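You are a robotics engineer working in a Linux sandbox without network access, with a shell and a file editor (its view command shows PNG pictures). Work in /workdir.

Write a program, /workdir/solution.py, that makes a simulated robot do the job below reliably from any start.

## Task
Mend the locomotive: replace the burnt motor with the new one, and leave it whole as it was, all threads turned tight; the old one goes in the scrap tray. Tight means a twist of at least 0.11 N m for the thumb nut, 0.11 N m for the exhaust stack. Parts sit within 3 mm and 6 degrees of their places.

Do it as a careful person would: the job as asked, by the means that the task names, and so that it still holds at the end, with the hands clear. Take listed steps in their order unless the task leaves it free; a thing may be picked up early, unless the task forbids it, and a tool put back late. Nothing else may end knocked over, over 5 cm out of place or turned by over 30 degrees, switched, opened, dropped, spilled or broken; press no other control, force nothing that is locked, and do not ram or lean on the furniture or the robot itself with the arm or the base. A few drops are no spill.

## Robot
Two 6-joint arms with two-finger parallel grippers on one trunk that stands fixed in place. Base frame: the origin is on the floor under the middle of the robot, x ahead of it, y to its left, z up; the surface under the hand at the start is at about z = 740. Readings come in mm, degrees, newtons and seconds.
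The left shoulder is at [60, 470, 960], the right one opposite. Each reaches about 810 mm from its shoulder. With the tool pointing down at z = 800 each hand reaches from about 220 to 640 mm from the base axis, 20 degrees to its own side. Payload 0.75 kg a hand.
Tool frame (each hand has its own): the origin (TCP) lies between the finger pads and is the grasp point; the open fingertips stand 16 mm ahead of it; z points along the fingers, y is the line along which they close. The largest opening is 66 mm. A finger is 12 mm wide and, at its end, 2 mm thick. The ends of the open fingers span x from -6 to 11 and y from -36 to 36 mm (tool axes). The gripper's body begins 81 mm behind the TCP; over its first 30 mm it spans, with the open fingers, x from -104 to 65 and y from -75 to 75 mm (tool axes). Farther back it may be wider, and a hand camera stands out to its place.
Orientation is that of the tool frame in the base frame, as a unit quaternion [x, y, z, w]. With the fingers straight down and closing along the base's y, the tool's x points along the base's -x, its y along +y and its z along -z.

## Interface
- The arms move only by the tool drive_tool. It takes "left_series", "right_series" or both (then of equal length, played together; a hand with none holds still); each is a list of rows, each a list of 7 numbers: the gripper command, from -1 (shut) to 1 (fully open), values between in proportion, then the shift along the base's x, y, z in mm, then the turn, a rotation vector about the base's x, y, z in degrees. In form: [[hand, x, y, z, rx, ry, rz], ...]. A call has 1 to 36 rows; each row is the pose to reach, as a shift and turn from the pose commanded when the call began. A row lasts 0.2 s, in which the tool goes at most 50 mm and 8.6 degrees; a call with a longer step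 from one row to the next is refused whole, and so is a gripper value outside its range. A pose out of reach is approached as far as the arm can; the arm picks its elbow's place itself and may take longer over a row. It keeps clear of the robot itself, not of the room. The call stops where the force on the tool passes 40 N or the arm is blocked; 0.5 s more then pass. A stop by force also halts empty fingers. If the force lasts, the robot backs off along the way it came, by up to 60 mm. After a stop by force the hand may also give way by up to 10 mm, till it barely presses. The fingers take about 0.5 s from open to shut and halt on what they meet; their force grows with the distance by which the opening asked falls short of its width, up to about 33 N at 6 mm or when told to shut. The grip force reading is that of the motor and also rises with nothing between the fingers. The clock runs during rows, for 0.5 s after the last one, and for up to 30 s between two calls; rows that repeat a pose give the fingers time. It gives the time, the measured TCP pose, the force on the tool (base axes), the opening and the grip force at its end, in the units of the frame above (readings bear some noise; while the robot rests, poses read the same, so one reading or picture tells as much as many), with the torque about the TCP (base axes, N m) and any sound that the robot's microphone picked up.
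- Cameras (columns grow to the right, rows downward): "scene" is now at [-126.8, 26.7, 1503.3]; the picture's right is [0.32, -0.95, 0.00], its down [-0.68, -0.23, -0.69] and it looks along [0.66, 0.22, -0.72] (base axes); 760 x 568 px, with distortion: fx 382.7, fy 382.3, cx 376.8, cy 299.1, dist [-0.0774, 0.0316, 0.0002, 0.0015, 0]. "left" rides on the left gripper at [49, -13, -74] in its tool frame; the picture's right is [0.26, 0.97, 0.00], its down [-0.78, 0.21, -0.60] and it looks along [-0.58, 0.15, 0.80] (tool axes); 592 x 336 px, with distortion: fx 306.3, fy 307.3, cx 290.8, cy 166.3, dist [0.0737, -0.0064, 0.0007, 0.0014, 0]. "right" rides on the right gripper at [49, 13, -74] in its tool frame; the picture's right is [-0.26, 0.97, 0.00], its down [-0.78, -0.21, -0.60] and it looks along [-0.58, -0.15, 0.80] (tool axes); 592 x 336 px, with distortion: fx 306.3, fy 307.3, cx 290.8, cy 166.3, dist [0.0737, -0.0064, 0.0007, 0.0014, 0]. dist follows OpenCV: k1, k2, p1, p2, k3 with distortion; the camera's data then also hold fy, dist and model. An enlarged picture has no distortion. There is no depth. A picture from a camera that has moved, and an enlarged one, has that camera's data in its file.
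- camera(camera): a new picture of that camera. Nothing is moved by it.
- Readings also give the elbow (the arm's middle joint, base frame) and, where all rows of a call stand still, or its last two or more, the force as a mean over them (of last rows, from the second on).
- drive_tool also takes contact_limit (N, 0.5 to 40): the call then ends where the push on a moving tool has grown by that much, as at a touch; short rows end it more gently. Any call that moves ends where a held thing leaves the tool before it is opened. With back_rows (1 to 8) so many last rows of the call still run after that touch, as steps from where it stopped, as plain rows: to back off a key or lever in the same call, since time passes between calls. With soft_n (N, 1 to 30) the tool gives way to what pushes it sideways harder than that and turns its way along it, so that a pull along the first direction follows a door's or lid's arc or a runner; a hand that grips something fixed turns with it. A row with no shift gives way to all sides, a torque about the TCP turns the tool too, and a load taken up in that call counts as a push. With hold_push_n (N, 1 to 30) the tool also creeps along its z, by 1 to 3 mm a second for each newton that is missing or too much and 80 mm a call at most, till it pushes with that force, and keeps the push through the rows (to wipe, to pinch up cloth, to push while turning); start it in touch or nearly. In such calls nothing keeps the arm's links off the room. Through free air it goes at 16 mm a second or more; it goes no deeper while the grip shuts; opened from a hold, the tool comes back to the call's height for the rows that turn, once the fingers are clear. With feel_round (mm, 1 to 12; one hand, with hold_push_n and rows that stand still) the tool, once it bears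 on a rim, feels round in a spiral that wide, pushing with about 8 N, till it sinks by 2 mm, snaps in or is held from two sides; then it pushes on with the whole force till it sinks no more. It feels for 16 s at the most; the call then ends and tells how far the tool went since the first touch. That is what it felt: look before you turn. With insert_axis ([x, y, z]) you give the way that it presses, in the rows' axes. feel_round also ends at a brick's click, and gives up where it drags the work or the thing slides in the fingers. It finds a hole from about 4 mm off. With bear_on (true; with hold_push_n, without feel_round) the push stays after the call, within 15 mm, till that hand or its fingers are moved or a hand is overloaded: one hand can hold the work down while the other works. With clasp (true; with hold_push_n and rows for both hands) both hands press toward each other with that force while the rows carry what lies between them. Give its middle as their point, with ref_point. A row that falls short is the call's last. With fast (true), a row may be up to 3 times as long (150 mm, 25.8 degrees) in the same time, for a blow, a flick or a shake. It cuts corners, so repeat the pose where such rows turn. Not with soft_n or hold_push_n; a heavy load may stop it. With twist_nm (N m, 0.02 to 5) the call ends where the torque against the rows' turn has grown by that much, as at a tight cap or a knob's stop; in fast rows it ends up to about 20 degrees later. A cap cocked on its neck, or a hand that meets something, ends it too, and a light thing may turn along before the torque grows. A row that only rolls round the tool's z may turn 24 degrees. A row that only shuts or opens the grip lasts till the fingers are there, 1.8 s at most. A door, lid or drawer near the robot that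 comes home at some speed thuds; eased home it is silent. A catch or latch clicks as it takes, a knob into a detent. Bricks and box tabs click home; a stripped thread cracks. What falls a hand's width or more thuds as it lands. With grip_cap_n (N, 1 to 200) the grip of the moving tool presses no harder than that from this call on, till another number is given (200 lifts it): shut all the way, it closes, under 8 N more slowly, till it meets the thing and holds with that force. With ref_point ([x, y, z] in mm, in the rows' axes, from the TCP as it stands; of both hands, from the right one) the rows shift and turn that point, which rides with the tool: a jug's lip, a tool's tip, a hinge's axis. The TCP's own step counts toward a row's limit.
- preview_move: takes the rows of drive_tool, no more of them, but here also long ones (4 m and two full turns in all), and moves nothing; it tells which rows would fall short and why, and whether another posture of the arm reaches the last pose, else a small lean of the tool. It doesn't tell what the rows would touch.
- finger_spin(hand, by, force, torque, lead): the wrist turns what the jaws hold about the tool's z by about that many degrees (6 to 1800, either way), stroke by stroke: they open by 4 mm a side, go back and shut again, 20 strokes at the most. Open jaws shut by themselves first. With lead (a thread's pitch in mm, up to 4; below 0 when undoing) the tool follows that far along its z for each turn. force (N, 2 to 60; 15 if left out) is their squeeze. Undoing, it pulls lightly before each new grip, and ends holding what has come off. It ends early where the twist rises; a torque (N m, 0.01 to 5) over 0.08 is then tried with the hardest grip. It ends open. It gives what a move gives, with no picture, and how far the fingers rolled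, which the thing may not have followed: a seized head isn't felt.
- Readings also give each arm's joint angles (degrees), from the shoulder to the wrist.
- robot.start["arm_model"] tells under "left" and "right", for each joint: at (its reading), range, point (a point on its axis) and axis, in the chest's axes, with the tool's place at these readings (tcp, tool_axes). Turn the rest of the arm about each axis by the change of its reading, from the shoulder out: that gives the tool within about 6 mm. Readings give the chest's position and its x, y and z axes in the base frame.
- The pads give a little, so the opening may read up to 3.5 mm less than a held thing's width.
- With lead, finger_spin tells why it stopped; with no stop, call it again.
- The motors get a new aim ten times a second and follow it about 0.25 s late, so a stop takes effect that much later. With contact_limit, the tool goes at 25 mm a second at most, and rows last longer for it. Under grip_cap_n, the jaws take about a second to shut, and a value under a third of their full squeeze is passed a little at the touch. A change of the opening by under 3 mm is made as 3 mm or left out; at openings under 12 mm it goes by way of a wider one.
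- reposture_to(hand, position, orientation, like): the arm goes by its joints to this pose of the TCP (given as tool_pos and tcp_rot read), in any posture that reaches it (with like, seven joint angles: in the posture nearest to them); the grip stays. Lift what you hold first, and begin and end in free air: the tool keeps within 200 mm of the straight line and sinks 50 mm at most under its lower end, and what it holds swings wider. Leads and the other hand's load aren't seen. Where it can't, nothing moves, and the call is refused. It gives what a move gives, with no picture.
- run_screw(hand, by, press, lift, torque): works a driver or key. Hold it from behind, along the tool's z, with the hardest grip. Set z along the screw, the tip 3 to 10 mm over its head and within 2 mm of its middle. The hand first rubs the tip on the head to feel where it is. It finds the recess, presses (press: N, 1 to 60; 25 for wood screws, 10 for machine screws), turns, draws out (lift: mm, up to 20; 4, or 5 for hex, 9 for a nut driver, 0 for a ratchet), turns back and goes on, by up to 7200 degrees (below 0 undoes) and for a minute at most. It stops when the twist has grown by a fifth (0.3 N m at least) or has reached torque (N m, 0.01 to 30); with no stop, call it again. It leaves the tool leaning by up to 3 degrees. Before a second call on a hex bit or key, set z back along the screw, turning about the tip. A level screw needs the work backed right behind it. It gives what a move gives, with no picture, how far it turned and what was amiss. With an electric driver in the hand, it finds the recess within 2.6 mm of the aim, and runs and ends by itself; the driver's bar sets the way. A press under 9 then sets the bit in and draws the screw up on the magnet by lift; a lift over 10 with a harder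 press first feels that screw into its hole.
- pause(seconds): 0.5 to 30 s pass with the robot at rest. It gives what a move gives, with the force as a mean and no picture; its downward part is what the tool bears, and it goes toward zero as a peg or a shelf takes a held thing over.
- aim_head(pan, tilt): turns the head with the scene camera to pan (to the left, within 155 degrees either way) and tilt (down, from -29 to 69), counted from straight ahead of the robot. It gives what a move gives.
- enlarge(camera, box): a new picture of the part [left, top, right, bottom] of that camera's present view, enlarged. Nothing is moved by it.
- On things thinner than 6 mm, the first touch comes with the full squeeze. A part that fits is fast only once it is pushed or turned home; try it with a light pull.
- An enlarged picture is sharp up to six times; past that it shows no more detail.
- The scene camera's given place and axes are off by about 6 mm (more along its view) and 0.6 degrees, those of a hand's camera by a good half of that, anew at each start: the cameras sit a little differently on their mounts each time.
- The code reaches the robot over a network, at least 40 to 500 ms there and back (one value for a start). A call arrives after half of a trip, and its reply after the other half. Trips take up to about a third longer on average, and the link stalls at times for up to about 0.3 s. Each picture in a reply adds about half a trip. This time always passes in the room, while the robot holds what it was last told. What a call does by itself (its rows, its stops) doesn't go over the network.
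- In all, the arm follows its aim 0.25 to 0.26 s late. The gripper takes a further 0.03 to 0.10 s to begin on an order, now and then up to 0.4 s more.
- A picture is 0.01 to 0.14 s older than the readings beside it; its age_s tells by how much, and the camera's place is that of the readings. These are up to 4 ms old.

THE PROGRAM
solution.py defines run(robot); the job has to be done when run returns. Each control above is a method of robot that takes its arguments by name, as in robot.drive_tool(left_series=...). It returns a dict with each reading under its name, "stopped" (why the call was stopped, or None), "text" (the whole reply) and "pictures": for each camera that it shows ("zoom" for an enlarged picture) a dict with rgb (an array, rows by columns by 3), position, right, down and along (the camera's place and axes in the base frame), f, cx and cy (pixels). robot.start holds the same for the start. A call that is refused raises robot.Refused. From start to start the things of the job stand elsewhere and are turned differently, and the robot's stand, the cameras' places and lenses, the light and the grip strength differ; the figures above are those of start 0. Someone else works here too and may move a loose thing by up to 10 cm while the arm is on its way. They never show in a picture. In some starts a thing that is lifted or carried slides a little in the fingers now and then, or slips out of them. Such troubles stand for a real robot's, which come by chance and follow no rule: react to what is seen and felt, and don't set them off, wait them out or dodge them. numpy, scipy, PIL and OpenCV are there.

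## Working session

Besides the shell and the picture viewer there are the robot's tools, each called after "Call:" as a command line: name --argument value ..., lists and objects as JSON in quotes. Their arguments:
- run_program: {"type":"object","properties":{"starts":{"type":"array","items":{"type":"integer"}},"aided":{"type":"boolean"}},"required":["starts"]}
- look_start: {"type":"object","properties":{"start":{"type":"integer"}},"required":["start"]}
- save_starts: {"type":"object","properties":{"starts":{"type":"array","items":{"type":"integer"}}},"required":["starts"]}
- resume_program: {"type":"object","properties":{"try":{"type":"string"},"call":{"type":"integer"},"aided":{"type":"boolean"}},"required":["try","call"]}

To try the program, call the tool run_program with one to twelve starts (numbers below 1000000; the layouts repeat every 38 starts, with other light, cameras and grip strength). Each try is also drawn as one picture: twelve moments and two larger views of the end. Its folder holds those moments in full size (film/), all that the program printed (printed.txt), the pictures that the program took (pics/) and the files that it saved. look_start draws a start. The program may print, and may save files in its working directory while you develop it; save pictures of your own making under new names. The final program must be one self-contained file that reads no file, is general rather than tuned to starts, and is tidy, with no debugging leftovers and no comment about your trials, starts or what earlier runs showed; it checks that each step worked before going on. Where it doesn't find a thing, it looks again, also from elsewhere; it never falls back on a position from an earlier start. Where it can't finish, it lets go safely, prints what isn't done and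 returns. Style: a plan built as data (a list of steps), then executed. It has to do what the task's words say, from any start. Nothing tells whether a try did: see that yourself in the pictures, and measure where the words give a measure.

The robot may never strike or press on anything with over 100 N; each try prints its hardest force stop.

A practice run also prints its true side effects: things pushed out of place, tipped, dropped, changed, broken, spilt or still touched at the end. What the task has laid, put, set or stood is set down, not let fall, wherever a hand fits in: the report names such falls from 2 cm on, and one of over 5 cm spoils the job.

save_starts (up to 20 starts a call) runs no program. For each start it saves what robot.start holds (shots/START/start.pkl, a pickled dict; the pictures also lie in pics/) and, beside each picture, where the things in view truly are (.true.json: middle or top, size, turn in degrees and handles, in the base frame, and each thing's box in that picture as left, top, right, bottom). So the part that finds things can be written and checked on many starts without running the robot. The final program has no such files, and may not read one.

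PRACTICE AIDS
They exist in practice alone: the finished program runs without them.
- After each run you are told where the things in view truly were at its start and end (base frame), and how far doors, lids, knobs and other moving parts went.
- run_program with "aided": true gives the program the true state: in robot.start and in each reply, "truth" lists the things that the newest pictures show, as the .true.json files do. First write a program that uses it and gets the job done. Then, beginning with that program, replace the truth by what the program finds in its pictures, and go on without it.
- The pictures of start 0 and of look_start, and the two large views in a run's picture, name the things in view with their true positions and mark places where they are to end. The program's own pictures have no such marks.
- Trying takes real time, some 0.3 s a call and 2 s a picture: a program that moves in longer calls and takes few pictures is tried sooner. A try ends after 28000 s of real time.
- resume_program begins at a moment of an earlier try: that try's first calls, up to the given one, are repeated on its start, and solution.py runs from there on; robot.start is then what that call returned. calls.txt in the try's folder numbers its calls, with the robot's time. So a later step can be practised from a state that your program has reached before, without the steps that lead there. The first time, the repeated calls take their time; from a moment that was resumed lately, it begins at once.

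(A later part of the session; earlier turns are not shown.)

```bash
cd /workdir/dev && wc -l vis.py parts.py arm.py world.py job.py && cat job.py
```

```text
  316 vis.py
  155 parts.py
  339 arm.py
  388 world.py
  612 job.py
 1810 total
from world import *
import copy
import functools
import itertools


# ---------------------------------------------------------------- ways to move

REACH, FULL_REACH = 585.0, 595.0        # from shoulder to wrist: with ease, and at most
PITCHES = [sign * pitch for pitch in (0, 6, 12, 18, 26, 34, 42, 48, 56, 66, 78, 90, 102, 114, 132, 138) for sign in (1, -1)][1:]
FINE_LEAN, MOST_LEAN = 45.0, 60.0       # of the tool from the vertical: for fine work, and at all
GRASP_SHIFTS = ((0, 0), (0, 3), (8, 0))         # for a fallen part: toward its foot, and back along the tool
STROKE = 153.0              # the last joint turns a thread from this angle to its opposite
SKEW = 0.955                # the angle between the tool's z and the line from the wrist to the pads
RESISTING, TIGHT, ENOUGH = 0.1, 0.21, 0.15      # N m: a thread begins to bear; it is tight; it will do where the fingers slip
FREE_HEIGHT = 4.5           # how far over its place a part rests on its thread's start
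ATTEMPTS = 5
SEEKING = [(0, 0, 0)] * 2 + [rot((0, 0, yaw)) @ (1.1, 0, 0) for yaw in (180, 300, 60, 240, 0, 120)]        # aims round a part's place


def lattice(x, y, z, spacing):
    axes = [np.linspace(low, high, math.ceil((high - low) / spacing) + 1) for low, high in (x, y, z)]
    return np.stack(np.meshgrid(*axes), -1).reshape(-1, 3)


FINGER_POINTS = np.vstack([lattice((np.interp(z, (-70, 16), (-32, -0.5)), np.interp(z, (-70, -43, -30, 16), (27, 25, 19, 9.4))),
                                   (np.interp(z, (-30, 16), (4, 0)), np.interp(z, (-43, -30, 16), (46, 22, 2))), (z, z), 7)
                           for z in (16, 10, 4, -2, -8, -14, -20, -26, -32, -38, -44, -56, -70)])
BODY_POINTS = np.vstack([lattice((-104, 65), (-75, 75), (z, z), 14) for z in (-81, -111)] + [lattice((30, 74), (-38, 38), (-74, -56), 18)])


@functools.lru_cache
def gripper_points(*gaps):
    return np.vstack([(FINGER_POINTS + (0, gap / 2, 0)) * (1, s, 1) for s in (-1, 1) for gap in gaps] + [BODY_POINTS])


def box_distance(points, bounds):
    return np.linalg.norm(np.maximum(np.maximum(bounds[0] - points, points - bounds[1]), 0), axis=-1)


def rolled(grasp, angle):
    """A grasp turned about the line from the wrist to the pads."""
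    return grasp @ twist(np.r_[0, 0, 0, rot((0, SKEW, 0)) @ (0, 0, angle)], PAD)


@dataclass
class Move:
    name: str
    hand: Hand
    grasp: np.ndarray           # the tool's pose in the part's frame
    start: np.ndarray           # the part's poses
    end: np.ndarray
    prepares: bool = False      # whether it only makes another move possible


class Planner:
    """Chooses hands, grasps, resting places and ways."""

    def __init__(self, world):
        self.world = world
        self.care = 1.0         # scales the room that the gripper has to have

    def clearance(self, points, without=None):
        """How far each point is from the nearest thing."""
        distances = [box_distance(points, bounds) for bounds in FIXED_BOXES] + [box_distance(apply(self.world.hands[0].frame, points), TRUNK)]
        distances += [box_distance(apply(inv(T), points), PARTS[name].bounds) for name, T in self.world.at.items() if name != without]
        return np.min(distances, axis=0)

    def allows(self, hand, tool, name, room):
        """Whether the hand can open, close and lift the part at this pose; the room it needs grows from the fingertips back."""
        part = PARTS[name]
        if abs(tool[2, 1]) > 0.25 or max(hand.stretch(tool), hand.stretch(raised(tool, part.lift))) > REACH:
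            return False
        points = gripper_points(part.opening, part.width - 2)
        if (self.clearance(apply(tool, points), name) < 0.01 + self.care * room * (16 - points[:, 2])).any():
            return False
        try:
            rolls = [abs(hand.joints_for(raised(tool, height))[5]) for height in (0, part.lift + 40)]
            return max(rolls) < 165 - 0.5 * (180 - tilt_of(tool))
        except Trouble:
            return False

    def poses_allowed(self, hand, name, grasp, places, parking=False):
        """Those poses of a part, at the first place that has any, in which the hand can hold it; the easiest first.

        For parking there has to be room to spare; otherwise the hand's camera has to look down on the work.
        """
        for room, place in itertools.product((0.14, 0.08) if parking else (0.05,), places):
            poses = [T for T in turned(place, PARTS[name])
                     if (parking or (T @ grasp @ hand.mount)[2, 2] < -0.32) and self.allows(hand, T @ grasp, name, room)]
            if poses:
                return sorted(poses, key=lambda T: abs(hand.joints_for(T @ grasp)[5]))
        return []

    def grasps(self, name, source, tilt, lean=MOST_LEAN):
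        """The hands and grasps that can take a part at the source and bring it to this tilt, with its pose; the most upright first."""
        part = PARTS[name]
        leans = {pitch: max(abs(abs(pitch) - angle) for angle in (tilt_of(source), tilt)) for pitch in PITCHES}
        pitches = [pitch for pitch in sorted(leans, key=leans.get) if leans[pitch] < lean]
        hands = sorted(self.world.hands, key=lambda hand: np.linalg.norm(hand.shoulder - source[:3, 3]))
        for pitch, hand, spin, (down, back) in itertools.product(pitches, hands, part.spins, GRASP_SHIFTS[:1 if upright(source) else None]):
            grasp = pose((0, 0, part.hold - down), downward(spin) @ rot((0, pitch, 0))) @ pose(-PAD - (0, 0, back))
            for start in self.poses_allowed(hand, name, grasp, [source])[:1]:
                yield hand, grasp, start

    def deliver(self, name, grasps, places, prepares=False):
        """The move with the first of these grasps that serves at one of the places, or None."""
        for hand, grasp, start in grasps:
            for end in self.poses_allowed(hand, name, grasp, places, underside(name, places[0]) < OVER_BOARD):
                return Move(name, hand, grasp, start, end, prepares)
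        return None

    def transfer(self, name, source, places, prepares=False):
        grasps = self.grasps(name, source, tilt_of(places[0]), MOST_LEAN if prepares else FINE_LEAN)
        return self.deliver(name, grasps, places, prepares)

    def onto_stud(self, name, source):
        """The move of a threaded part to its place, gripped for the first stroke, or None."""
        hand, grasp = self.screwing(name)
        grasp = rolled(grasp, -STROKE)
        starts = self.poses_allowed(hand, name, grasp, [source])
        return Move(name, hand, grasp, starts[0], pose(PARTS[name].place)) if starts else None

    def stopover(self, name, plan_from):
        """A move that stands a part on the board, if it can be where a plan can be made; else one that lays it ready for that; or None."""
        source, spots, rests = self.world.at[name], self.spots(name, 40), resting_poses(PARTS[name])
        righting, laying = (list(self.grasps(name, source, tilt)) for tilt in (0, 90))
        if not righting and not laying:
            return None
        stands = [T for T in rests if upright(T)][::3]
        good = list(itertools.islice((spot @ T for spot in spots for T in stands if plan_from(spot @ T)), 8))
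        if not upright(source):
            good += [spot @ T for spot in spots[:16] for T in stands]
        move = good and self.deliver(name, righting, good, True)
        for T in (spot @ T for spot in spots[:8] for T in rests if abs(tilt_of(T) - 90) < 5):
            if move or not good:
                break
            move = self.transfer(name, T, good, True) and self.deliver(name, laying, [T], True)
        return move or None

    def clearing(self, name):
        """The move of a loose neighbour that gives a part more room, or None."""
        middle = apply(self.world.at[name], PARTS[name].mark)

        def distance(other, T):
            return box_distance(apply(inv(T), middle), PARTS[other].bounds)

        neighbours = {other: distance(other, T) for other, T in self.world.at.items() if other in self.world.loose - {name, "tray"}}
        for other in sorted(neighbours, key=neighbours.get):
            spots = [T for T in self.spots(other) if distance(other, T) > 120] if neighbours[other] < 100 else []
            move = spots and self.transfer(other, self.world.at[other], spots, True)
            if move:
                return move
        return None

    def first_of(self, *plans):
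        """The first of these plans that can be made; each comes with the care that it is made with."""
        for plan, care in plans:
            self.care = care
            result = plan()
            if result:
                return result
        raise Trouble("no hand has the room or the reach")

    def next_move(self, name, plan_from):
        """The planned move of a part from where it is, or else one that prepares it."""
        direct = functools.partial(plan_from, self.world.at[name])
        stopover, clearing = functools.partial(self.stopover, name, plan_from), functools.partial(self.clearing, name)
        return self.first_of((direct, 1), (stopover, 1), (direct, 0.6), (stopover, 0.6), (clearing, 1), (direct, 0.2), (stopover, 0.2))

    def spots(self, name, spacing=15):
        """Places on the board for a part: the roomy ones first, and of those the near ones."""
        bounds = PARTS[name].bounds
        spots = lattice(np.add(BOARD_X, (12, -12)) - bounds[:, 0], np.add(BOARD_Y, (12, -12)) - bounds[:, 1], (BOARD_TOP, BOARD_TOP), spacing)
        others = [(BLOCK_BOX, 40), (CHASSIS_BOX, 60 + 0.6 * bounds[1, 2])]
        for other, T in self.world.at.items():
            if other != name and other not in self.world.fitted:
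                corners = apply(T, PARTS[other].shape.corners)
                tallest = max(bounds[1, 2], corners[:, 2].max() - BOARD_TOP)
                others.append((np.array([corners.min(0), corners.max(0)]), (60 if other in ("tray", "new motor") else 30) + 0.6 * tallest))
        room = np.min([box_distance(spots[:, :2], (area - bounds[::-1])[:, :2]) / wanted for area, wanted in others], axis=0)
        from_trunk = apply(self.world.hands[0].frame, spots)[:, 0] + bounds[0, 0] - TRUNK[1, 0]
        cost = np.linalg.norm(spots - PARTS[name].place, axis=1) + 0.5 * np.maximum(spots[:, 0], -60)
        cost += 600 * np.maximum(1 - room, 0) + 25 * np.maximum(45 - from_trunk, 0)
        poses = [pose(spots[k]) for k in np.argsort(cost) if room[k] > 0.15 and from_trunk[k] > 20]
        if not poses:
            raise Trouble(f"there is no room for the {name}")
        return poses

    def spot_for(self, hand, name, grasp):
        """The part's pose at the best spot at which this grasp can stand it, or else lay it."""
        fallen = [spot @ T for spot in self.spots(name, 40) for T in resting_poses(PARTS[name]) if not upright(T)]
        stand, lay = (functools.partial(self.poses_allowed, hand, name, grasp, places, True) for places in (self.spots(name), fallen))
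        return self.first_of((stand, 1), (stand, 0.6), (stand, 0.2), (lay, 1), (lay, 0.2))[0]

    def screwing(self, name):
        """The hand for a threaded part, and its grasp in the middle of a stroke: upright, or leant as far as reach asks."""
        part = PARTS[name]
        hand = min(self.world.hands, key=lambda hand: np.linalg.norm(hand.shoulder - part.place))
        away = part.place - hand.shoulder
        for lean in np.arange(0, 15, 0.5):
            turn = downward(math.degrees(math.atan2(away[1], away[0]))) @ rot((0, -lean - SKEW, 0))
            grasp = pose((0, 0, part.hold + 0.12 * lean), turn) @ pose(-PAD)
            if hand.stretch(raised(pose(part.place) @ grasp, part.entry + 2)) < FULL_REACH:
                return hand, grasp
        raise Trouble(f"no hand reaches the {name}")

    def way(self, hand, T):
        """The corners of the lowest way to T that goes up, across and down, clear of everything."""
        points = gripper_points(hand.gap)
        if self.world.held:
            _, name, grip = self.world.held
            points = np.vstack([points, apply(grip, lattice(*PARTS[name].bounds.T, 12))])
        start = hand.pose
        for level in np.arange(min(max(start[2, 3], T[2, 3]), 930), 1150, 15):
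            up, over = (raised(end, max(0, level - end[2, 3])) for end in (start, T))
            path = hand.line(hand.joints_for(up), over, 18)
            if all(self.clearance(apply(hand.pose_at(q), points)).min() > 12 for q in path):
                return [corner for corner, end in ((up, start), (over, T)) if corner[2, 3] > end[2, 3] + 2] + [T]
        raise Trouble("there is no clear way")

    def viewpoint(self, hand, T, target):
        """The pose at or beside T from which the camera tells best where the target on the locomotive is."""
        view, rated = copy.copy(hand.last_view), []
        for shift in lattice((-65, 65), (-65, 65), (0, 0), 65):
            tool = pose(shift) @ T
            things = self.world.things(hand, tool)
            view.pose = tool @ hand.mount
            points, normal, _, _ = outline(view, list(things.values()), [k for k, name in enumerate(things) if name in self.world.loco], 10)
            J = jacobian(view, points, normal, target) if len(points) else np.zeros((0, 6))
            doubt = math.sqrt(np.trace(np.linalg.inv(J.T @ J / 9 + np.eye(6) / 9)[:3, :3]))
            rated.append((doubt + 0.003 * np.linalg.norm(shift) + 0.2 * max(0, hand.stretch(tool) - FULL_REACH), tool))
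        return min(rated, key=lambda r: r[0])[1]


# ---------------------------------------------------------------- the work

class Mender:
    """The steps of the job. Each of them can be taken up again from wherever it broke off."""

    def __init__(self, robot):
        self.hands = [Hand(robot, name) for name in ("left", "right")]
        self.world = World(robot, self.hands)
        self.planner = Planner(self.world)
        self.undone = {name: 0.0 for name, part in PARTS.items() if part.thread}      # degrees from tight

    def travel(self, hand, T):
        for corner in self.planner.way(hand, T):
            hand.move(corner)

    def rest_pose(self, hand):
        return inv(hand.frame) @ pose((330, 500 * hand.side, 1060), downward())

    def busy_hands(self):
        return [hand for hand in self.hands if np.linalg.norm(offset(hand.pose, self.rest_pose(hand))[:3]) > 40]

    def rest(self):
        for hand in self.busy_hands():
            self.travel(hand, self.rest_pose(hand))
            hand.restate()

    # ---- taking and leaving

    def take(self, hand, name, T, grasp):
        """Close the fingers on a part that is at T."""
        part, world = PARTS[name], self.world
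        over = apply(T, part.shape.corners)[:, 2].max() - apply(T @ grasp, PAD)[2] + 26
        if abs(hand.gap - part.opening) > 3:
            hand.set_gap(part.opening)
        self.travel(hand, raised(T @ grasp, over))
        for _ in range(3):
            if name in world.fitted:
                world.take_bearings(hand)
            else:
                T = world.sight_loose(hand, hand.view(), name, T)
            miss = offset(hand.pose, raised(T @ grasp, over))
            if np.linalg.norm(miss[:2]) < 4 and np.linalg.norm(miss[3:]) < 1.2:
                break
            hand.move(raised(T @ grasp, over))
        world.at[name] = T
        goal = apply(T @ grasp, PAD)
        hand.ease(goal + (0, 0, over - 8), PAD, 1.0, 0.1)
        hand.plumb(goal, PAD, 7)
        hand.ease(goal, PAD, 1.0, 0.5)
        hand.set_gap(0)
        if not -4 < hand.gap - part.width < 1.5:
            raise Trouble(f"the fingers did not close on the {name}")

    def pick_up(self, hand, name):
        """Lift a gripped part straight up, till it is clear."""
        world, start = self.world, hand.pose
        height = PARTS[name].lift if world.on_chassis(name) else 25
        world.held = hand, name, inv(start) @ world.forget(name)
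        world.fitted.discard(name)
        hand.plumb(apply(start, PAD) + (0, 0, 16), PAD, 6)
        hand.move(raised(start, height), 12)

    def release(self, T):
        """Let go of the held part, which rests at T, and rise clear of it."""
        hand, name, _ = self.world.held
        self.world.held, self.world.at[name] = None, T
        self.withdraw(hand, name)

    def withdraw(self, hand, name):
        hand.restate()
        hand.set_gap(PARTS[name].opening)
        top = apply(self.world.at[name], PARTS[name].shape.corners)[:, 2].max()
        hand.move(raised(hand.pose, top - apply(hand.pose, PAD)[2] + 26), 10)

    def fetch(self, name, plan_from):
        """Pick up a part as planned from where it is, if need be after moves that prepare this; returns its planned end pose."""
        for _ in range(5):
            move = self.planner.next_move(name, plan_from)
            self.take(move.hand, move.name, move.start, move.grasp)
            self.pick_up(move.hand, move.name)
            if not move.prepares:
                return move.end
            self.set_down(move.end)
            self.rest()
            self.world.survey()
        raise Trouble(f"the {name} does not lie right for any hand")

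    def set_down(self, T, onto=None):
        """Stand the held part at T, on the board or on a loose thing."""
        world = self.world
        hand, name, grip = world.held
        self.travel(hand, raised(T @ inv(grip), 30))
        view = hand.view()
        world.sight_held(view)
        if onto:
            world.sight_loose(hand, view, onto, world.at[onto])
        grip = world.held[2]
        hand.move(raised(T @ inv(grip), 7), 8)
        hand.press(3)
        if (hand.pose @ grip)[2, 3] > T[2, 3] + 6:
            raise Trouble(f"the {name} does not come down")
        self.release(T)

    def hover(self, T, height, within):
        """Hold the part at this height over its place, where its pose is T."""
        for _ in range(3):
            hand, _, grip = self.world.held
            hand.move(raised(T @ inv(grip), height), 12)
            self.world.sight_over_place()
            miss = offset(hand.pose @ self.world.held[2], T)
            if np.linalg.norm(miss[:2]) < within and np.linalg.norm(miss[3:5]) < 1.8 and abs(miss[5]) < 0.3 * within:
                return

    def seat(self, T):
        """Bring the held part down onto its place, where its pose is T."""
        world = self.world
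        hand, name, grip = world.held
        part = PARTS[name]
        key = apply(T, part.key)
        home = key + (0, 0, FREE_HEIGHT if part.thread else 0)
        beside = pose(part.berth) @ T
        self.travel(hand, self.planner.viewpoint(hand, raised(beside @ inv(grip), part.lift), key))
        world.sight_held(world.take_bearings(hand))
        self.hover(beside, part.lift, 4)
        for aside in SEEKING:
            self.hover(beside, part.entry + 10, 2.5)
            point = apply(world.held[2], part.key)
            hand.ease(key + aside + (0, 0, part.entry + 5), point, 0.35, 0.1)
            hand.plumb(home + aside + (0, 0, 1), point, 3.5)
            hand.press(4)
            miss = apply(hand.pose, point) - home
            if miss[2] < 2.8 and np.linalg.norm(miss[:2]) < 4:
                return
            hand.restate()
            hand.plumb(key + (*miss[:2], part.entry + 8), point)
        raise Trouble(f"the {name} does not go home")

    # ---- threads

    def stroke(self, hand, name, angle, **options):
        """Turn the gripped part about its thread, as far as the last joint allows; positive angles tighten."""
        start = hand.rolled
        end = np.clip(start + angle, -STROKE - 5, STROKE + 5)
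        try:
            hand.roll(np.add(PARTS[name].place, (0, 0, PARTS[name].hold)), end - start, 17, **options)
        finally:
            self.undone[name] = max(0, self.undone[name] + start - hand.rolled)

    def grip_thread(self, hand, name, grasp, angle):
        """Take a threaded part on its stud, rolled by this angle from the middle of the stroke."""
        part = PARTS[name]
        self.take(hand, name, raised(pose(part.place), 3.0 * min(1, self.undone[name] / part.thread)), rolled(grasp, angle))

    def regrip(self, hand, name, grasp, angle):
        """Let go, roll back over the part and take it anew."""
        self.withdraw(hand, name)
        hand.roll(apply(hand.pose, PAD), angle - hand.rolled, 24)
        self.grip_thread(hand, name, grasp, angle)

    def unscrew(self, hand, name, grasp):
        """Turn a threaded part till it is free of its stud; the last stroke begins where the thread still holds."""
        part = PARTS[name]
        self.grip_thread(hand, name, grasp, STROKE)
        for _ in range(16):
            remaining = part.thread - self.undone[name]
            self.stroke(hand, name, -min(2 * STROKE, remaining if remaining > 40 else math.inf))
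            if self.undone[name] > part.thread + 1.6 * STROKE and self.comes_off(hand, name):
                return
            self.regrip(hand, name, grasp, STROKE)
        raise Trouble(f"the {name} does not come off")

    def comes_off(self, hand, name):
        """Lift a little: whether the gripped part leaves the chassis behind. If not, it is set back."""
        start, grip = apply(hand.pose, PAD), inv(hand.pose) @ raised(pose(PARTS[name].place), FREE_HEIGHT)
        hand.plumb(start + (0, 0, 6), PAD, 3)
        try:
            if self.world.height_over_place(hand, name, grip) > FREE_HEIGHT + 2.5:
                self.world.at[name] = hand.pose @ grip
                return True
        except Trouble as trouble:
            print(f"Unsure whether the {name} is free: {trouble}.")
        hand.plumb(start, PAD, 3.5)
        return False

    def tighten(self, hand, name, grasp):
        """Turn a threaded part on; whether it came tight."""
        running = [0.12]
        for _ in range(13):
            self.stroke(hand, name, 2 * STROKE, twist_nm=RESISTING)
            resists = hand.stopped or hand.torque > np.median(running) + RESISTING
            if not resists:
                running.append(hand.torque)
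            self.regrip(hand, name, grasp, -STROKE)
            if resists:
                torque = self.nip_up(hand, name, np.median(running))
                if torque > ENOUGH:
                    print(f"The {name} took a twist of {torque:.2f} N m.")
                    return True
                self.regrip(hand, name, grasp, -STROKE)
        return False

    def nip_up(self, hand, name, running):
        """Turn on in small steps till the thread is tight; returns the greatest twist, less that of free running."""
        peak = 0.0
        for step in range(16):
            self.stroke(hand, name, 4 if step < 3 else 8)
            torque = hand.torque - running
            peak = max(peak, torque)
            if peak > TIGHT or (peak > ENOUGH and torque < peak - 0.08) or (step > 5 and peak < 0.5 * RESISTING):
                break
        return peak

    # ---- the steps

    def get_ready(self, _):
        for hand in self.busy_hands():
            hand.move(self.rest_pose(hand))
            hand.restate()
        self.world.find_loco()
        self.world.survey(PARTS)
        for hand in self.hands:
            hand.set_gap(OPEN_GAP)
            self.travel(hand, pose((-150, 210 * hand.side, 900), downward()))
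            self.world.calibrate(hand)
            for x, y, z, yaw in ((-130, 110, 960, -30), (-90, 40, 950, 0)):
                hand.move(pose((x, y * hand.side, z), downward(yaw * hand.side)))
                self.world.take_bearings(hand)
            self.rest()

    def set_aside(self, name):
        if not self.world.on_chassis(name):
            return
        spots = self.planner.spots(name)
        if name in self.undone and name in self.world.fitted:
            hand, grasp = self.planner.screwing(name)
            end = self.planner.spot_for(hand, name, rolled(grasp, -STROKE))
            self.unscrew(hand, name, grasp)
            self.pick_up(hand, name)
        else:
            end = self.fetch(name, lambda source: self.planner.transfer(name, source, spots))
        self.set_down(end)

    def scrap(self, name):
        if "tray" not in self.world.at:
            self.look_for("tray")
        places = [self.world.at["tray"] @ pose((0, 0, TRAY_FLOOR))]
        if name not in self.world.scrapped:
            self.set_down(self.fetch(name, lambda source: self.planner.transfer(name, source, places)), "tray")
            self.rest()
        if not self.world.check_scrapped(name):
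            raise Trouble(f"the {name} is not seen in the tray")

    def put_on(self, name):
        if name not in self.world.fitted:
            end = self.fetch(name, lambda source: self.planner.transfer(name, source, [pose(PARTS[name].place)]))
            self.seat(end)
            self.release(end)
            self.rest()
        if not self.world.check_fitted(name):
            raise Trouble(f"the {name} is not seen in its place")

    def screw_on(self, name):
        part, world = PARTS[name], self.world
        hand, grasp = self.planner.screwing(name)
        if name in world.fitted:
            self.grip_thread(hand, name, grasp, -STROKE)
        else:
            self.seat(self.fetch(name, lambda source: self.planner.onto_stud(name, source)))
            world.held, world.at[name], self.undone[name] = None, pose(part.place), part.thread
            world.fitted.add(name)
        tight = self.tighten(hand, name, grasp)
        self.withdraw(hand, name)
        world.at[name] = pose(part.place)
        self.rest()
        if not tight or (self.undone[name] > 0.15 * part.thread and not world.check_fitted(name)):
            self.set_aside(name)
            raise Trouble(f"the {name} does not screw home")

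    # ---- when things go wrong

    def look_for(self, name):
        """Search with the hands' cameras for a part that the scene camera does not show."""
        for hand in self.hands:
            for x, y, yaw in ((-150, 60, 0), (-60, 120, 90), (-150, 240, 0), (-60, 330, -90)):
                self.travel(hand, pose((x, y * hand.side, 990), downward(yaw * hand.side)))
                hand.set_gap(OPEN_GAP)
                if self.world.search([hand.view()], name, hand):
                    return self.rest()
            self.rest()
        self.world.last_tiles[name] = None
        raise Trouble(f"the {name} is not to be found")

    def free_hands(self, name):
        """Stand a held part on the board, open the fingers and bring the hands to rest."""
        world = self.world
        if world.held and world.held[0].holds:
            hand, held, grip = world.held
            hand.move(raised(hand.pose, PARTS[held].lift), 8)
            if "tray" not in world.at:
                world.survey(["tray"])
            self.set_down(self.planner.spot_for(hand, held, inv(grip)))
        world.held = None
        for hand in self.busy_hands():
            hand.set_gap(PARTS[name].opening if name in PARTS else OPEN_GAP)
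            hand.move(raised(hand.pose, 50), 12)
        self.rest()

    def recover(self, name):
        """Free the hands, and see anew where the part and all else is."""
        world = self.world
        self.free_hands(name)
        if name not in PARTS:
            return
        world.fitted.discard(name)
        world.survey(PARTS)
        if name not in world.at and not (name == "burnt motor" and world.check_scrapped(name)):
            self.look_for(name)
        if name in self.undone and world.off_place(name) < 7:
            world.at[name] = pose(PARTS[name].place)
            world.fitted.add(name)
        elif name not in world.scrapped and world.off_place(name) < 4:
            world.check_fitted(name)

    def perform(self, action, name):
        """Do a step; after a trouble, sort things out and try again."""
        for attempt in range(ATTEMPTS):
            try:
                if attempt or (name in self.world.loose and name not in self.world.at):
                    self.recover(name)
                action(self, name)
                self.rest()
                return self.world.survey()
            except Exception as trouble:        # a refusal of the robot, or a fit that breaks down, is met in the same way
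                print(f"Trouble with the {name}: {trouble}.")
        raise Trouble(f"giving up on the {name}")

    def let_go(self, name):
        """Leave things safe: put down what is held, if need be where it is, and take the hands away."""
        for _ in range(2):
            try:
                return self.free_hands(name)
            except Exception as trouble:
                print(f"Trouble in letting go: {trouble}.")
                if self.world.held:
                    hand, self.world.held = self.world.held[0], None
                    hand.lower_till_touch()


PLAN = [
    (Mender.get_ready, "locomotive"),
    (Mender.set_aside, "cab"),
    (Mender.set_aside, "stack"),
    (Mender.set_aside, "bonnet"),
    (Mender.set_aside, "rear nut"),
    (Mender.set_aside, "front nut"),
    (Mender.set_aside, "ballast"),
    (Mender.scrap, "burnt motor"),
    (Mender.put_on, "new motor"),
    (Mender.put_on, "ballast"),
    (Mender.screw_on, "front nut"),
    (Mender.screw_on, "rear nut"),
    (Mender.put_on, "bonnet"),
    (Mender.screw_on, "stack"),
    (Mender.put_on, "cab"),
]


def run(robot):
    mender = Mender(robot)
    for index, (action, name) in enumerate(PLAN):
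        try:
            mender.perform(action, name)
        except Trouble:
            mender.let_go(name)
            print("Not done:", "; ".join(f"{action.__name__.replace('_', ' ')}: {name}" for action, name in PLAN[index:]))
            return
    print("The motor is replaced and the locomotive is whole again.")
```

```bash
cd /workdir/dev && cat arm.py
```

```text
from vis import *


# ---------------------------------------------------------------- arms

JOINTS = [0, 1, 3, 4, 5, 6]
CREEP = np.array([0.04, 0.04, 0.12, 0.4, 0.45, 0.04])      # share of its play that a joint makes up in one call
ERROR_SPREAD = np.array([0.7, 0.7, 0.7, 2.0, 1.6, 3.5, 8.0, 8.0, 4.0])
OPEN_GAP = 66.0
MISHAPS = ("force on the tool", "left the tool", "blocked")
PAD = np.array([3.5, 0.0, 10.0])                            # the point of the tool between the middles of the pads


class Trouble(Exception):
    """A step did not go as it should."""


def downward(yaw=0.0, lean=(0, 0, 0)):
    """The tool pointing down, turned by yaw about the vertical and then leant by a rotation vector."""
    return rot(lean) @ rot((0, 0, yaw)) @ np.diag([-1.0, 1.0, -1.0])


def raised(T, height):
    return pose((0, 0, height)) @ T


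def wrist_bend(q):
    """How far the tool points below the line of the forearm (a sine); near zero the wrist's joints swing wildly."""
    return math.sin(math.radians(q[4])) * math.cos(math.radians(q[3]))


def elbow_rows(elbow, change):
    """The rows that a change of the elbow needs: a nearly straight arm shakes if its elbow is moved fast."""
    return abs(change) * (28 / max(20, min(elbow, elbow + change))) ** 2


def drawn_in(T, arm, length):
    """The pose T, shifted so that the arm that leads to it is no longer than this."""
    return pose(arm * min(0, length / np.linalg.norm(arm) - 1)) @ T


class Chain:
    """The joints of one arm, from the robot's own model."""

    def __init__(self, start, name):
        model = start["arm_model"][name]
        chest = pose(start["chest position"], np.array(start["chest axes"]).T)
        self.zero = np.array(model["at"])[JOINTS]
        self.limits = np.array(model["range"])[JOINTS].T
        self.points = apply(chest, np.array(model["point"])[JOINTS])
        axes = np.array(model["axis"])[JOINTS] @ chest[:3, :3].T
        self.axes = axes / np.linalg.norm(axes, axis=1, keepdims=True)
        self.tool = chest @ pose(model["tcp"], Rotation.from_matrix(np.array(model["tool_axes"]).T).as_matrix())
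        self.wrist = apply(inv(self.tool), self.points[4])
        self.length = np.linalg.norm(self.points[2] - self.points[1]) + np.linalg.norm(self.points[4] - self.points[2])

    def forward(self, q):
        """The tool's pose, and its shift and turn for one degree of each joint."""
        T, axes, points = np.eye(4), [], []
        for axis, point, angle in zip(self.axes, self.points, q - self.zero):
            axes.append(T[:3, :3] @ axis)
            points.append(apply(T, point))
            T = T @ twist(np.r_[0, 0, 0, axis * angle], point)
        T = T @ self.tool
        axes = np.array(axes)
        return T, np.vstack([np.radians(np.cross(axes, T[:3, 3] - points)).T, axes.T])

    def stretch(self, T):
        """How far the wrist is from the shoulder with the tool at T."""
        return np.linalg.norm(apply(T, self.wrist) - self.points[1])

    def within_reach(self, T):
        """T, drawn toward the shoulder as far as the arm's length asks."""
        return drawn_in(T, apply(T, self.wrist) - self.points[1], self.length - 4)

    def inverse(self, T, q):
        """The joint angles near q for this pose."""
        if self.stretch(T) < self.length - 0.2:
            for _ in range(90):
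                now, J = self.forward(q)
                step = np.linalg.solve(J.T @ J + 1e-3 * np.eye(6), J.T @ offset(now, T))
                q = q + step * min(1, 12 / (np.abs(step).max() + 1e-9))
                q[2] = max(q[2], 14.0)
                if np.abs(step).max() < 2e-3:
                    return q
        raise Trouble("a pose is out of reach")


class Hand:
    """One arm. Its poses are true poses in the work frame; what its camera sees of the work keeps them true."""

    def __init__(self, robot, name):
        self.robot, self.name = robot, name
        self.side = 1 if name == "left" else -1
        self.chain = Chain(robot.start, name)
        self.frame = np.eye(4)              # the work frame in the base frame
        axes = np.array([[0.2555, 0.9668, 0.0005], [-0.7757, 0.205, -0.5968], [-0.577, 0.1524, 0.8024]])
        axes *= np.outer((self.side, 1, 1), (1, self.side, 1))
        self.stated_mount = self.mount = pose((49, -13 * self.side, -74.2), Rotation.from_matrix(axes.T).as_matrix())
        self.error = np.zeros(9)            # joint offsets, then a shift
        self.doubt = np.diag(ERROR_SPREAD ** 2)
        self.slack = np.zeros(6)            # where each command lies within its joint's play
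        self.grip = 1.0
        self.stopped = self.last_view = None
        self.q = np.array(robot.start[name + "_joint angles"])[JOINTS]
        self.aim = self.read(robot.start)   # the commanded orientation

    def read(self, reply):
        """Take in the readings; returns the tool's orientation as read."""
        reading = pose(reply[self.name + "_tool_pos"], Rotation.from_quat(reply[self.name + "_tcp_rot"]).as_matrix())
        q = np.array(reply[self.name + "_joint angles"])[JOINTS]
        T, J = self.chain.forward(q)
        weighted = J.T * [4, 4, 4, 1, 1, 1]
        q = q + np.linalg.solve(weighted @ J + np.eye(6), weighted @ offset(T, reading))
        travel = min(np.linalg.norm((q - self.q)[:5]) + 0.2 * abs(q[5] - self.q[5]), 40)
        self.doubt = self.doubt + np.diag(np.r_[[0.001] * 6, [0.03] * 3] * travel)
        self.q = self.last_read = q
        self.gap = reply[self.name + "_finger_gap"]
        self.torque = -reading[:3, 2] @ reply[self.name + "_moment"]          # against a roll that tightens
        return reading[:3, :3]

    def view(self):
        """A picture of the hand's camera; a nearly straight arm is given time to come to rest."""
        if self.q[2] < 30:
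            self.read(self.robot.pause(seconds=2))
        view = self.last_view = View(self.robot.camera(camera=self.name)["pictures"][self.name])
        self.q = self.chain.inverse(view.pose @ inv(self.stated_mount), self.q)
        view.pose = self.pose @ self.mount
        return view

    def pose_at(self, q):
        return inv(self.frame) @ pose(self.error[6:]) @ self.chain.forward(q + self.error[:6])[0]

    @property
    def pose(self):
        return self.pose_at(self.q)

    @property
    def holds(self):
        return self.grip == -1 and self.gap > 8

    @property
    def rolled(self):
        """How far the last joint has turned the tool about its z."""
        return -self.side * self.q[5]

    @property
    def shoulder(self):
        return apply(inv(self.frame), self.chain.points[1] + self.error[6:])

    def stretch(self, T):
        return np.linalg.norm(apply(T, self.chain.wrist) - self.shoulder)

    def within(self, T, reach):
        return drawn_in(T, apply(T, self.chain.wrist) - self.shoulder, reach)

    def joints_for(self, T):
        """The joint readings for a pose, drawn in to the arm's reach."""
        T = self.chain.within_reach(pose(-self.error[6:]) @ self.frame @ T)
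        q = self.chain.inverse(T, self.q + self.error[:6])
        if math.sin(math.radians(q[4])) < 0:        # the wrist has come out turned over
            q = self.chain.inverse(T, q * (1, 1, 1, 1, -1, 1) + (0, 0, 0, 180, 0, 180))
        q = (q - self.error[:6] + 180) % 360 - 180
        if (q < self.chain.limits[0] + 2).any() or (q > self.chain.limits[1] - 2).any():
            raise Trouble("a pose is past a joint's limit")
        return q

    def sensitivity(self):
        """How the tool's shift and turn depend on the errors."""
        return np.kron(np.eye(2), self.frame[:3, :3].T) @ np.c_[self.chain.forward(self.q + self.error[:6])[1], np.eye(6)[:, :3]]

    def pose_doubt(self):
        """The covariance of the tool's shift and turn."""
        H = self.sensitivity()
        return H @ self.doubt @ H.T

    def learn(self, T, info):
        """Take in that the tool is seen at T; info weighs the shift and turn about the TCP."""
        noise = np.linalg.inv(info + 1e-4 * np.eye(6)) + np.diag([0.1] * 3 + [0.05] * 3) ** 2
        H = self.sensitivity()
        gain = self.doubt @ H.T @ np.linalg.inv(H @ self.doubt @ H.T + noise)
        goal = twist(H @ gain @ offset(self.pose, T), self.pose[:3, 3]) @ self.pose
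        for aim in (T, goal):
            self.error += gain @ offset(self.pose, aim)
        self.doubt = self.doubt - gain @ H @ self.doubt

    def friction(self, q):
        """For each joint: its command less its reading without friction, and how far friction holds it back (degrees)."""
        reach = 0.306 * math.sin(math.radians(q[1] + 11.2)) + 0.3 * math.sin(math.radians(q[1] + q[2]))
        return np.array([0, -0.15 - 2.05 * reach, -0.55, 0, 0, 0]), np.array([0.29, 0.2 + 1.2 * reach, 0.52, 0.18, 0.22, 0.32])

    def command(self):
        """The joint angles that are commanded now, and the part of them that the model of friction does not explain."""
        q = self.q + self.friction(self.q)[0] + self.slack
        T, J = self.chain.forward(q)
        rest = np.r_[0, 0, 0, np.linalg.solve(J[3:, 3:], rotvec(self.aim @ T[:3, :3].T))]
        return q + rest, rest

    def restate(self):
        """Command the present pose outright: the arm stops pushing, and its command is known exactly."""
        T = self.chain.forward(self.q + self.friction(self.q)[0])[0]
        try:
            self.read(self.robot.reposture_to(hand=self.name, position=T[:3, 3].tolist(), like=np.insert(self.q, 2, 0).tolist(),
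                                              orientation=Rotation.from_matrix(T[:3, :3]).as_quat().tolist()))
            self.aim, self.slack = T[:3, :3], np.zeros(6)
        except self.robot.Refused as refusal:
            print(f"The {self.name} arm keeps its command: {refusal}")

    def drive(self, rows, slack, **options):
        """Run the rows, and note where the commands now lie in their play; slack is where they would if no joint had moved."""
        before = self.last_read
        reply = self.robot.drive_tool(**{self.name + "_series": [[self.grip, *map(float, row)] for row in rows]}, **options)
        orientation = self.read(reply)
        self.aim = rot(rows[-1][3:]) @ self.aim
        went = self.q - before
        sag, play = self.friction(self.q)
        edge = play * (1 - CREEP)
        sliding = (np.abs(went) > CREEP * play + 0.1) & (went * (slack - went) > -0.1 * np.abs(went))
        self.slack = np.where(sliding, np.sign(went) * edge, np.clip(slack - went, -edge, edge))
        why = reply["stopped"] or ""
        if "now the measured" in why:
            self.aim, self.slack = orientation, np.clip(-sag, -edge, edge)
            self.restate()
        if any(mishap in why for mishap in MISHAPS):
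            raise Trouble(why)
        if self.grip == -1 and not self.holds:
            raise Trouble("the fingers hold nothing")
        return reply

    def follow(self, path, **options):
        """Drive along joint readings; returns how many of them one call took. A joint that is to move gets its play on top."""
        at, slack, run, rows, count = self.q, self.slack, np.zeros(6), [], 0
        command, rest = self.command()
        origin = last = self.chain.forward(command)[0]
        for q in path:
            sag, play = self.friction(q)
            lead = np.where(np.abs(q - at) > 0.1, np.sign(q - at) * play * (1 - CREEP), np.clip(slack + q - at, -play, play))
            T = self.chain.forward(q + sag + lead + rest)[0]
            step = offset(last, T)
            parts = math.ceil(max(np.linalg.norm(step[:3]) / 49, np.linalg.norm(step[3:]) / (25.6 if options.get("fast") else 8.55),
                                  min(36, elbow_rows(at[2], q[2] - at[2])), 1e-9))
            if len(rows) + parts > 36:
                break
            rows += [offset(origin, twist(step * (k + 1) / parts, last[:3, 3]) @ last) for k in range(parts)]
            run = np.where(run * (q - at) > 0, run, 0) + q - at         # how far each joint has gone since it turned round
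            at, slack, last, count = q, lead, T, count + 1
        self.stopped = self.drive(rows, at - self.q + slack, **options)["stopped"]
        if not self.stopped:
            short = at - self.q
            self.slack = np.where((run - short) * np.sign(run) > 0.3, slack, 0.5 * (slack + np.clip(slack + short, -play, play)))
        return count

    def line(self, q, T, step=35.0, turn=7.0):
        """Joint readings along the straight way from q to T; the last joint turns the way round that its range allows.

        Where that way would straighten the wrist, the joints just turn evenly.
        """
        goal = self.joints_for(T)
        start, end = (self.chain.forward(np.r_[joints[:5], 0])[0] for joints in (q, goal))
        way, roll = offset(start, end), goal[5] - q[5]
        swing = np.linalg.norm(way[3:] + (0, 0, self.side * roll))
        count = math.ceil(max(np.linalg.norm(way[:3]) / step, swing / turn, abs(roll) / 12, 1e-9))
        at, path = np.r_[q[:5], 0], []
        for share in np.arange(1, count + 1) / count:
            at = self.chain.inverse(self.chain.within_reach(twist(way * share, start[:3, 3]) @ start), at)
            path.append(np.r_[at[:5], at[5] + q[5] + share * roll])
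            if wrist_bend(at) < 0.15:
                return list(np.linspace(q, goal, 2 * count + 1)[1:])
        return path

    def move(self, T, step=35.0):
        """Go straight to T, by at most `step` in each row."""
        path = self.line(self.q, T, step)
        while path:
            path = path[self.follow(path):]

    def steer(self, goal, point, depth=0.4):
        """One short shift that takes a point of the tool to the goal in spite of friction; depth weighs a miss in height.

        The arm takes turns only in coarse steps, so fine work is done with shifts alone.
        """
        T, J = self.chain.forward(self.q)
        lever = J[:3] + np.radians(np.cross(J[3:].T, T[:3, :3] @ point)).T
        changes = np.linalg.inv(J)[:, :3]
        way = self.frame[:3, :3] @ (goal - apply(self.pose, point))
        play = self.friction(self.q)[1]
        grid = np.stack(np.meshgrid(*[np.linspace(-1, 1, 11)] * 3), -1).reshape(-1, 3) * (0.5, 1, 1) @ (changes @ np.linalg.inv(changes[:3])).T
        best, bend = changes @ way, 0
        for span in (1.8, 1.0, 0.3, 0.08, 0.02):
            slack = self.slack + best + grid * span
            went = slack - (1 - CREEP) * np.clip(slack, -play, play)
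            miss = went @ lever.T + bend - way
            miss[:, 2] *= depth + 0.03 * np.abs(miss[:, 2])
            taken_up = slack - went - self.slack
            k = np.argmin((miss ** 2).sum(1) + (taken_up[:, :3] ** 2) @ (0.15, 0.15, 0.3))
            best = best + grid[k] * span
            bend = apply(self.chain.forward(self.q + went[k])[0], point) - apply(T, point) - lever @ went[k]
        command = self.command()[0]
        shift = offset(self.chain.forward(command)[0], self.chain.forward(command + best)[0]) * (1, 1, 1, 0, 0, 0)
        count = min(36, math.ceil(max(np.linalg.norm(shift) / 4, elbow_rows(self.q[2], went[k, 2]), 1e-9)))
        self.drive([shift * (k + 1) / count for k in range(count)], self.slack + best)

    def ease(self, goal, point, within=0.4, depth=0.25, tries=6):
        """Steer till a point of the tool is that near the goal."""
        for tried in range(tries):
            miss = apply(self.pose, point) - goal
            if np.linalg.norm(miss * (1, 1, depth)) < within:
                return
            if np.linalg.norm(miss * (1, 1, 0.3)) > (6 if tried else 12):
                raise Trouble("the hand is held off its aim")
            self.steer(goal, point, depth)

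    def plumb(self, goal, point, step=5.0):
        """Take a point of the tool straight up or down to the goal, or till it is held up."""
        height = apply(self.pose, point)[2] - goal[2]
        for done, rest in enumerate(np.linspace(height, 0, math.ceil(abs(height) / step) + 1)[1:]):
            self.steer(goal + (0, 0, rest), point, 0.6)
            if done and apply(self.pose, point)[2] > goal[2] + rest + 4:
                return

    def press(self, force):
        """Sink till the tool bears down with this force."""
        return self.drive([np.zeros(6)] * 6, self.slack, hold_push_n=force, insert_axis=[0, 0, -1])

    def lower_till_touch(self):
        rows = [[self.grip, 0, 0, -5.0 * k, 0, 0, 0] for k in range(1, 37)]
        self.read(self.robot.drive_tool(**{self.name + "_series": rows}, contact_limit=10))

    def roll(self, centre, angle, step, **options):
        """Turn the tool about the line from the wrist to the centre, which leaves the big joints at rest."""
        T = self.pose
        axis = centre - apply(T, self.chain.wrist)
        turns = np.linspace(0, angle, math.ceil(abs(angle) / step) + 1)[1:, None] * axis / np.linalg.norm(axis)
        path = [np.r_[self.q[:3], self.joints_for(twist(np.r_[0, 0, 0, turn], centre) @ T)[3:]] for turn in turns]
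        self.follow(path, fast=True, **options)

    def set_gap(self, gap):
        self.grip = float(np.clip(2 * gap / OPEN_GAP - 1, -1, 1))
        self.drive([np.zeros(6)], self.slack)
```

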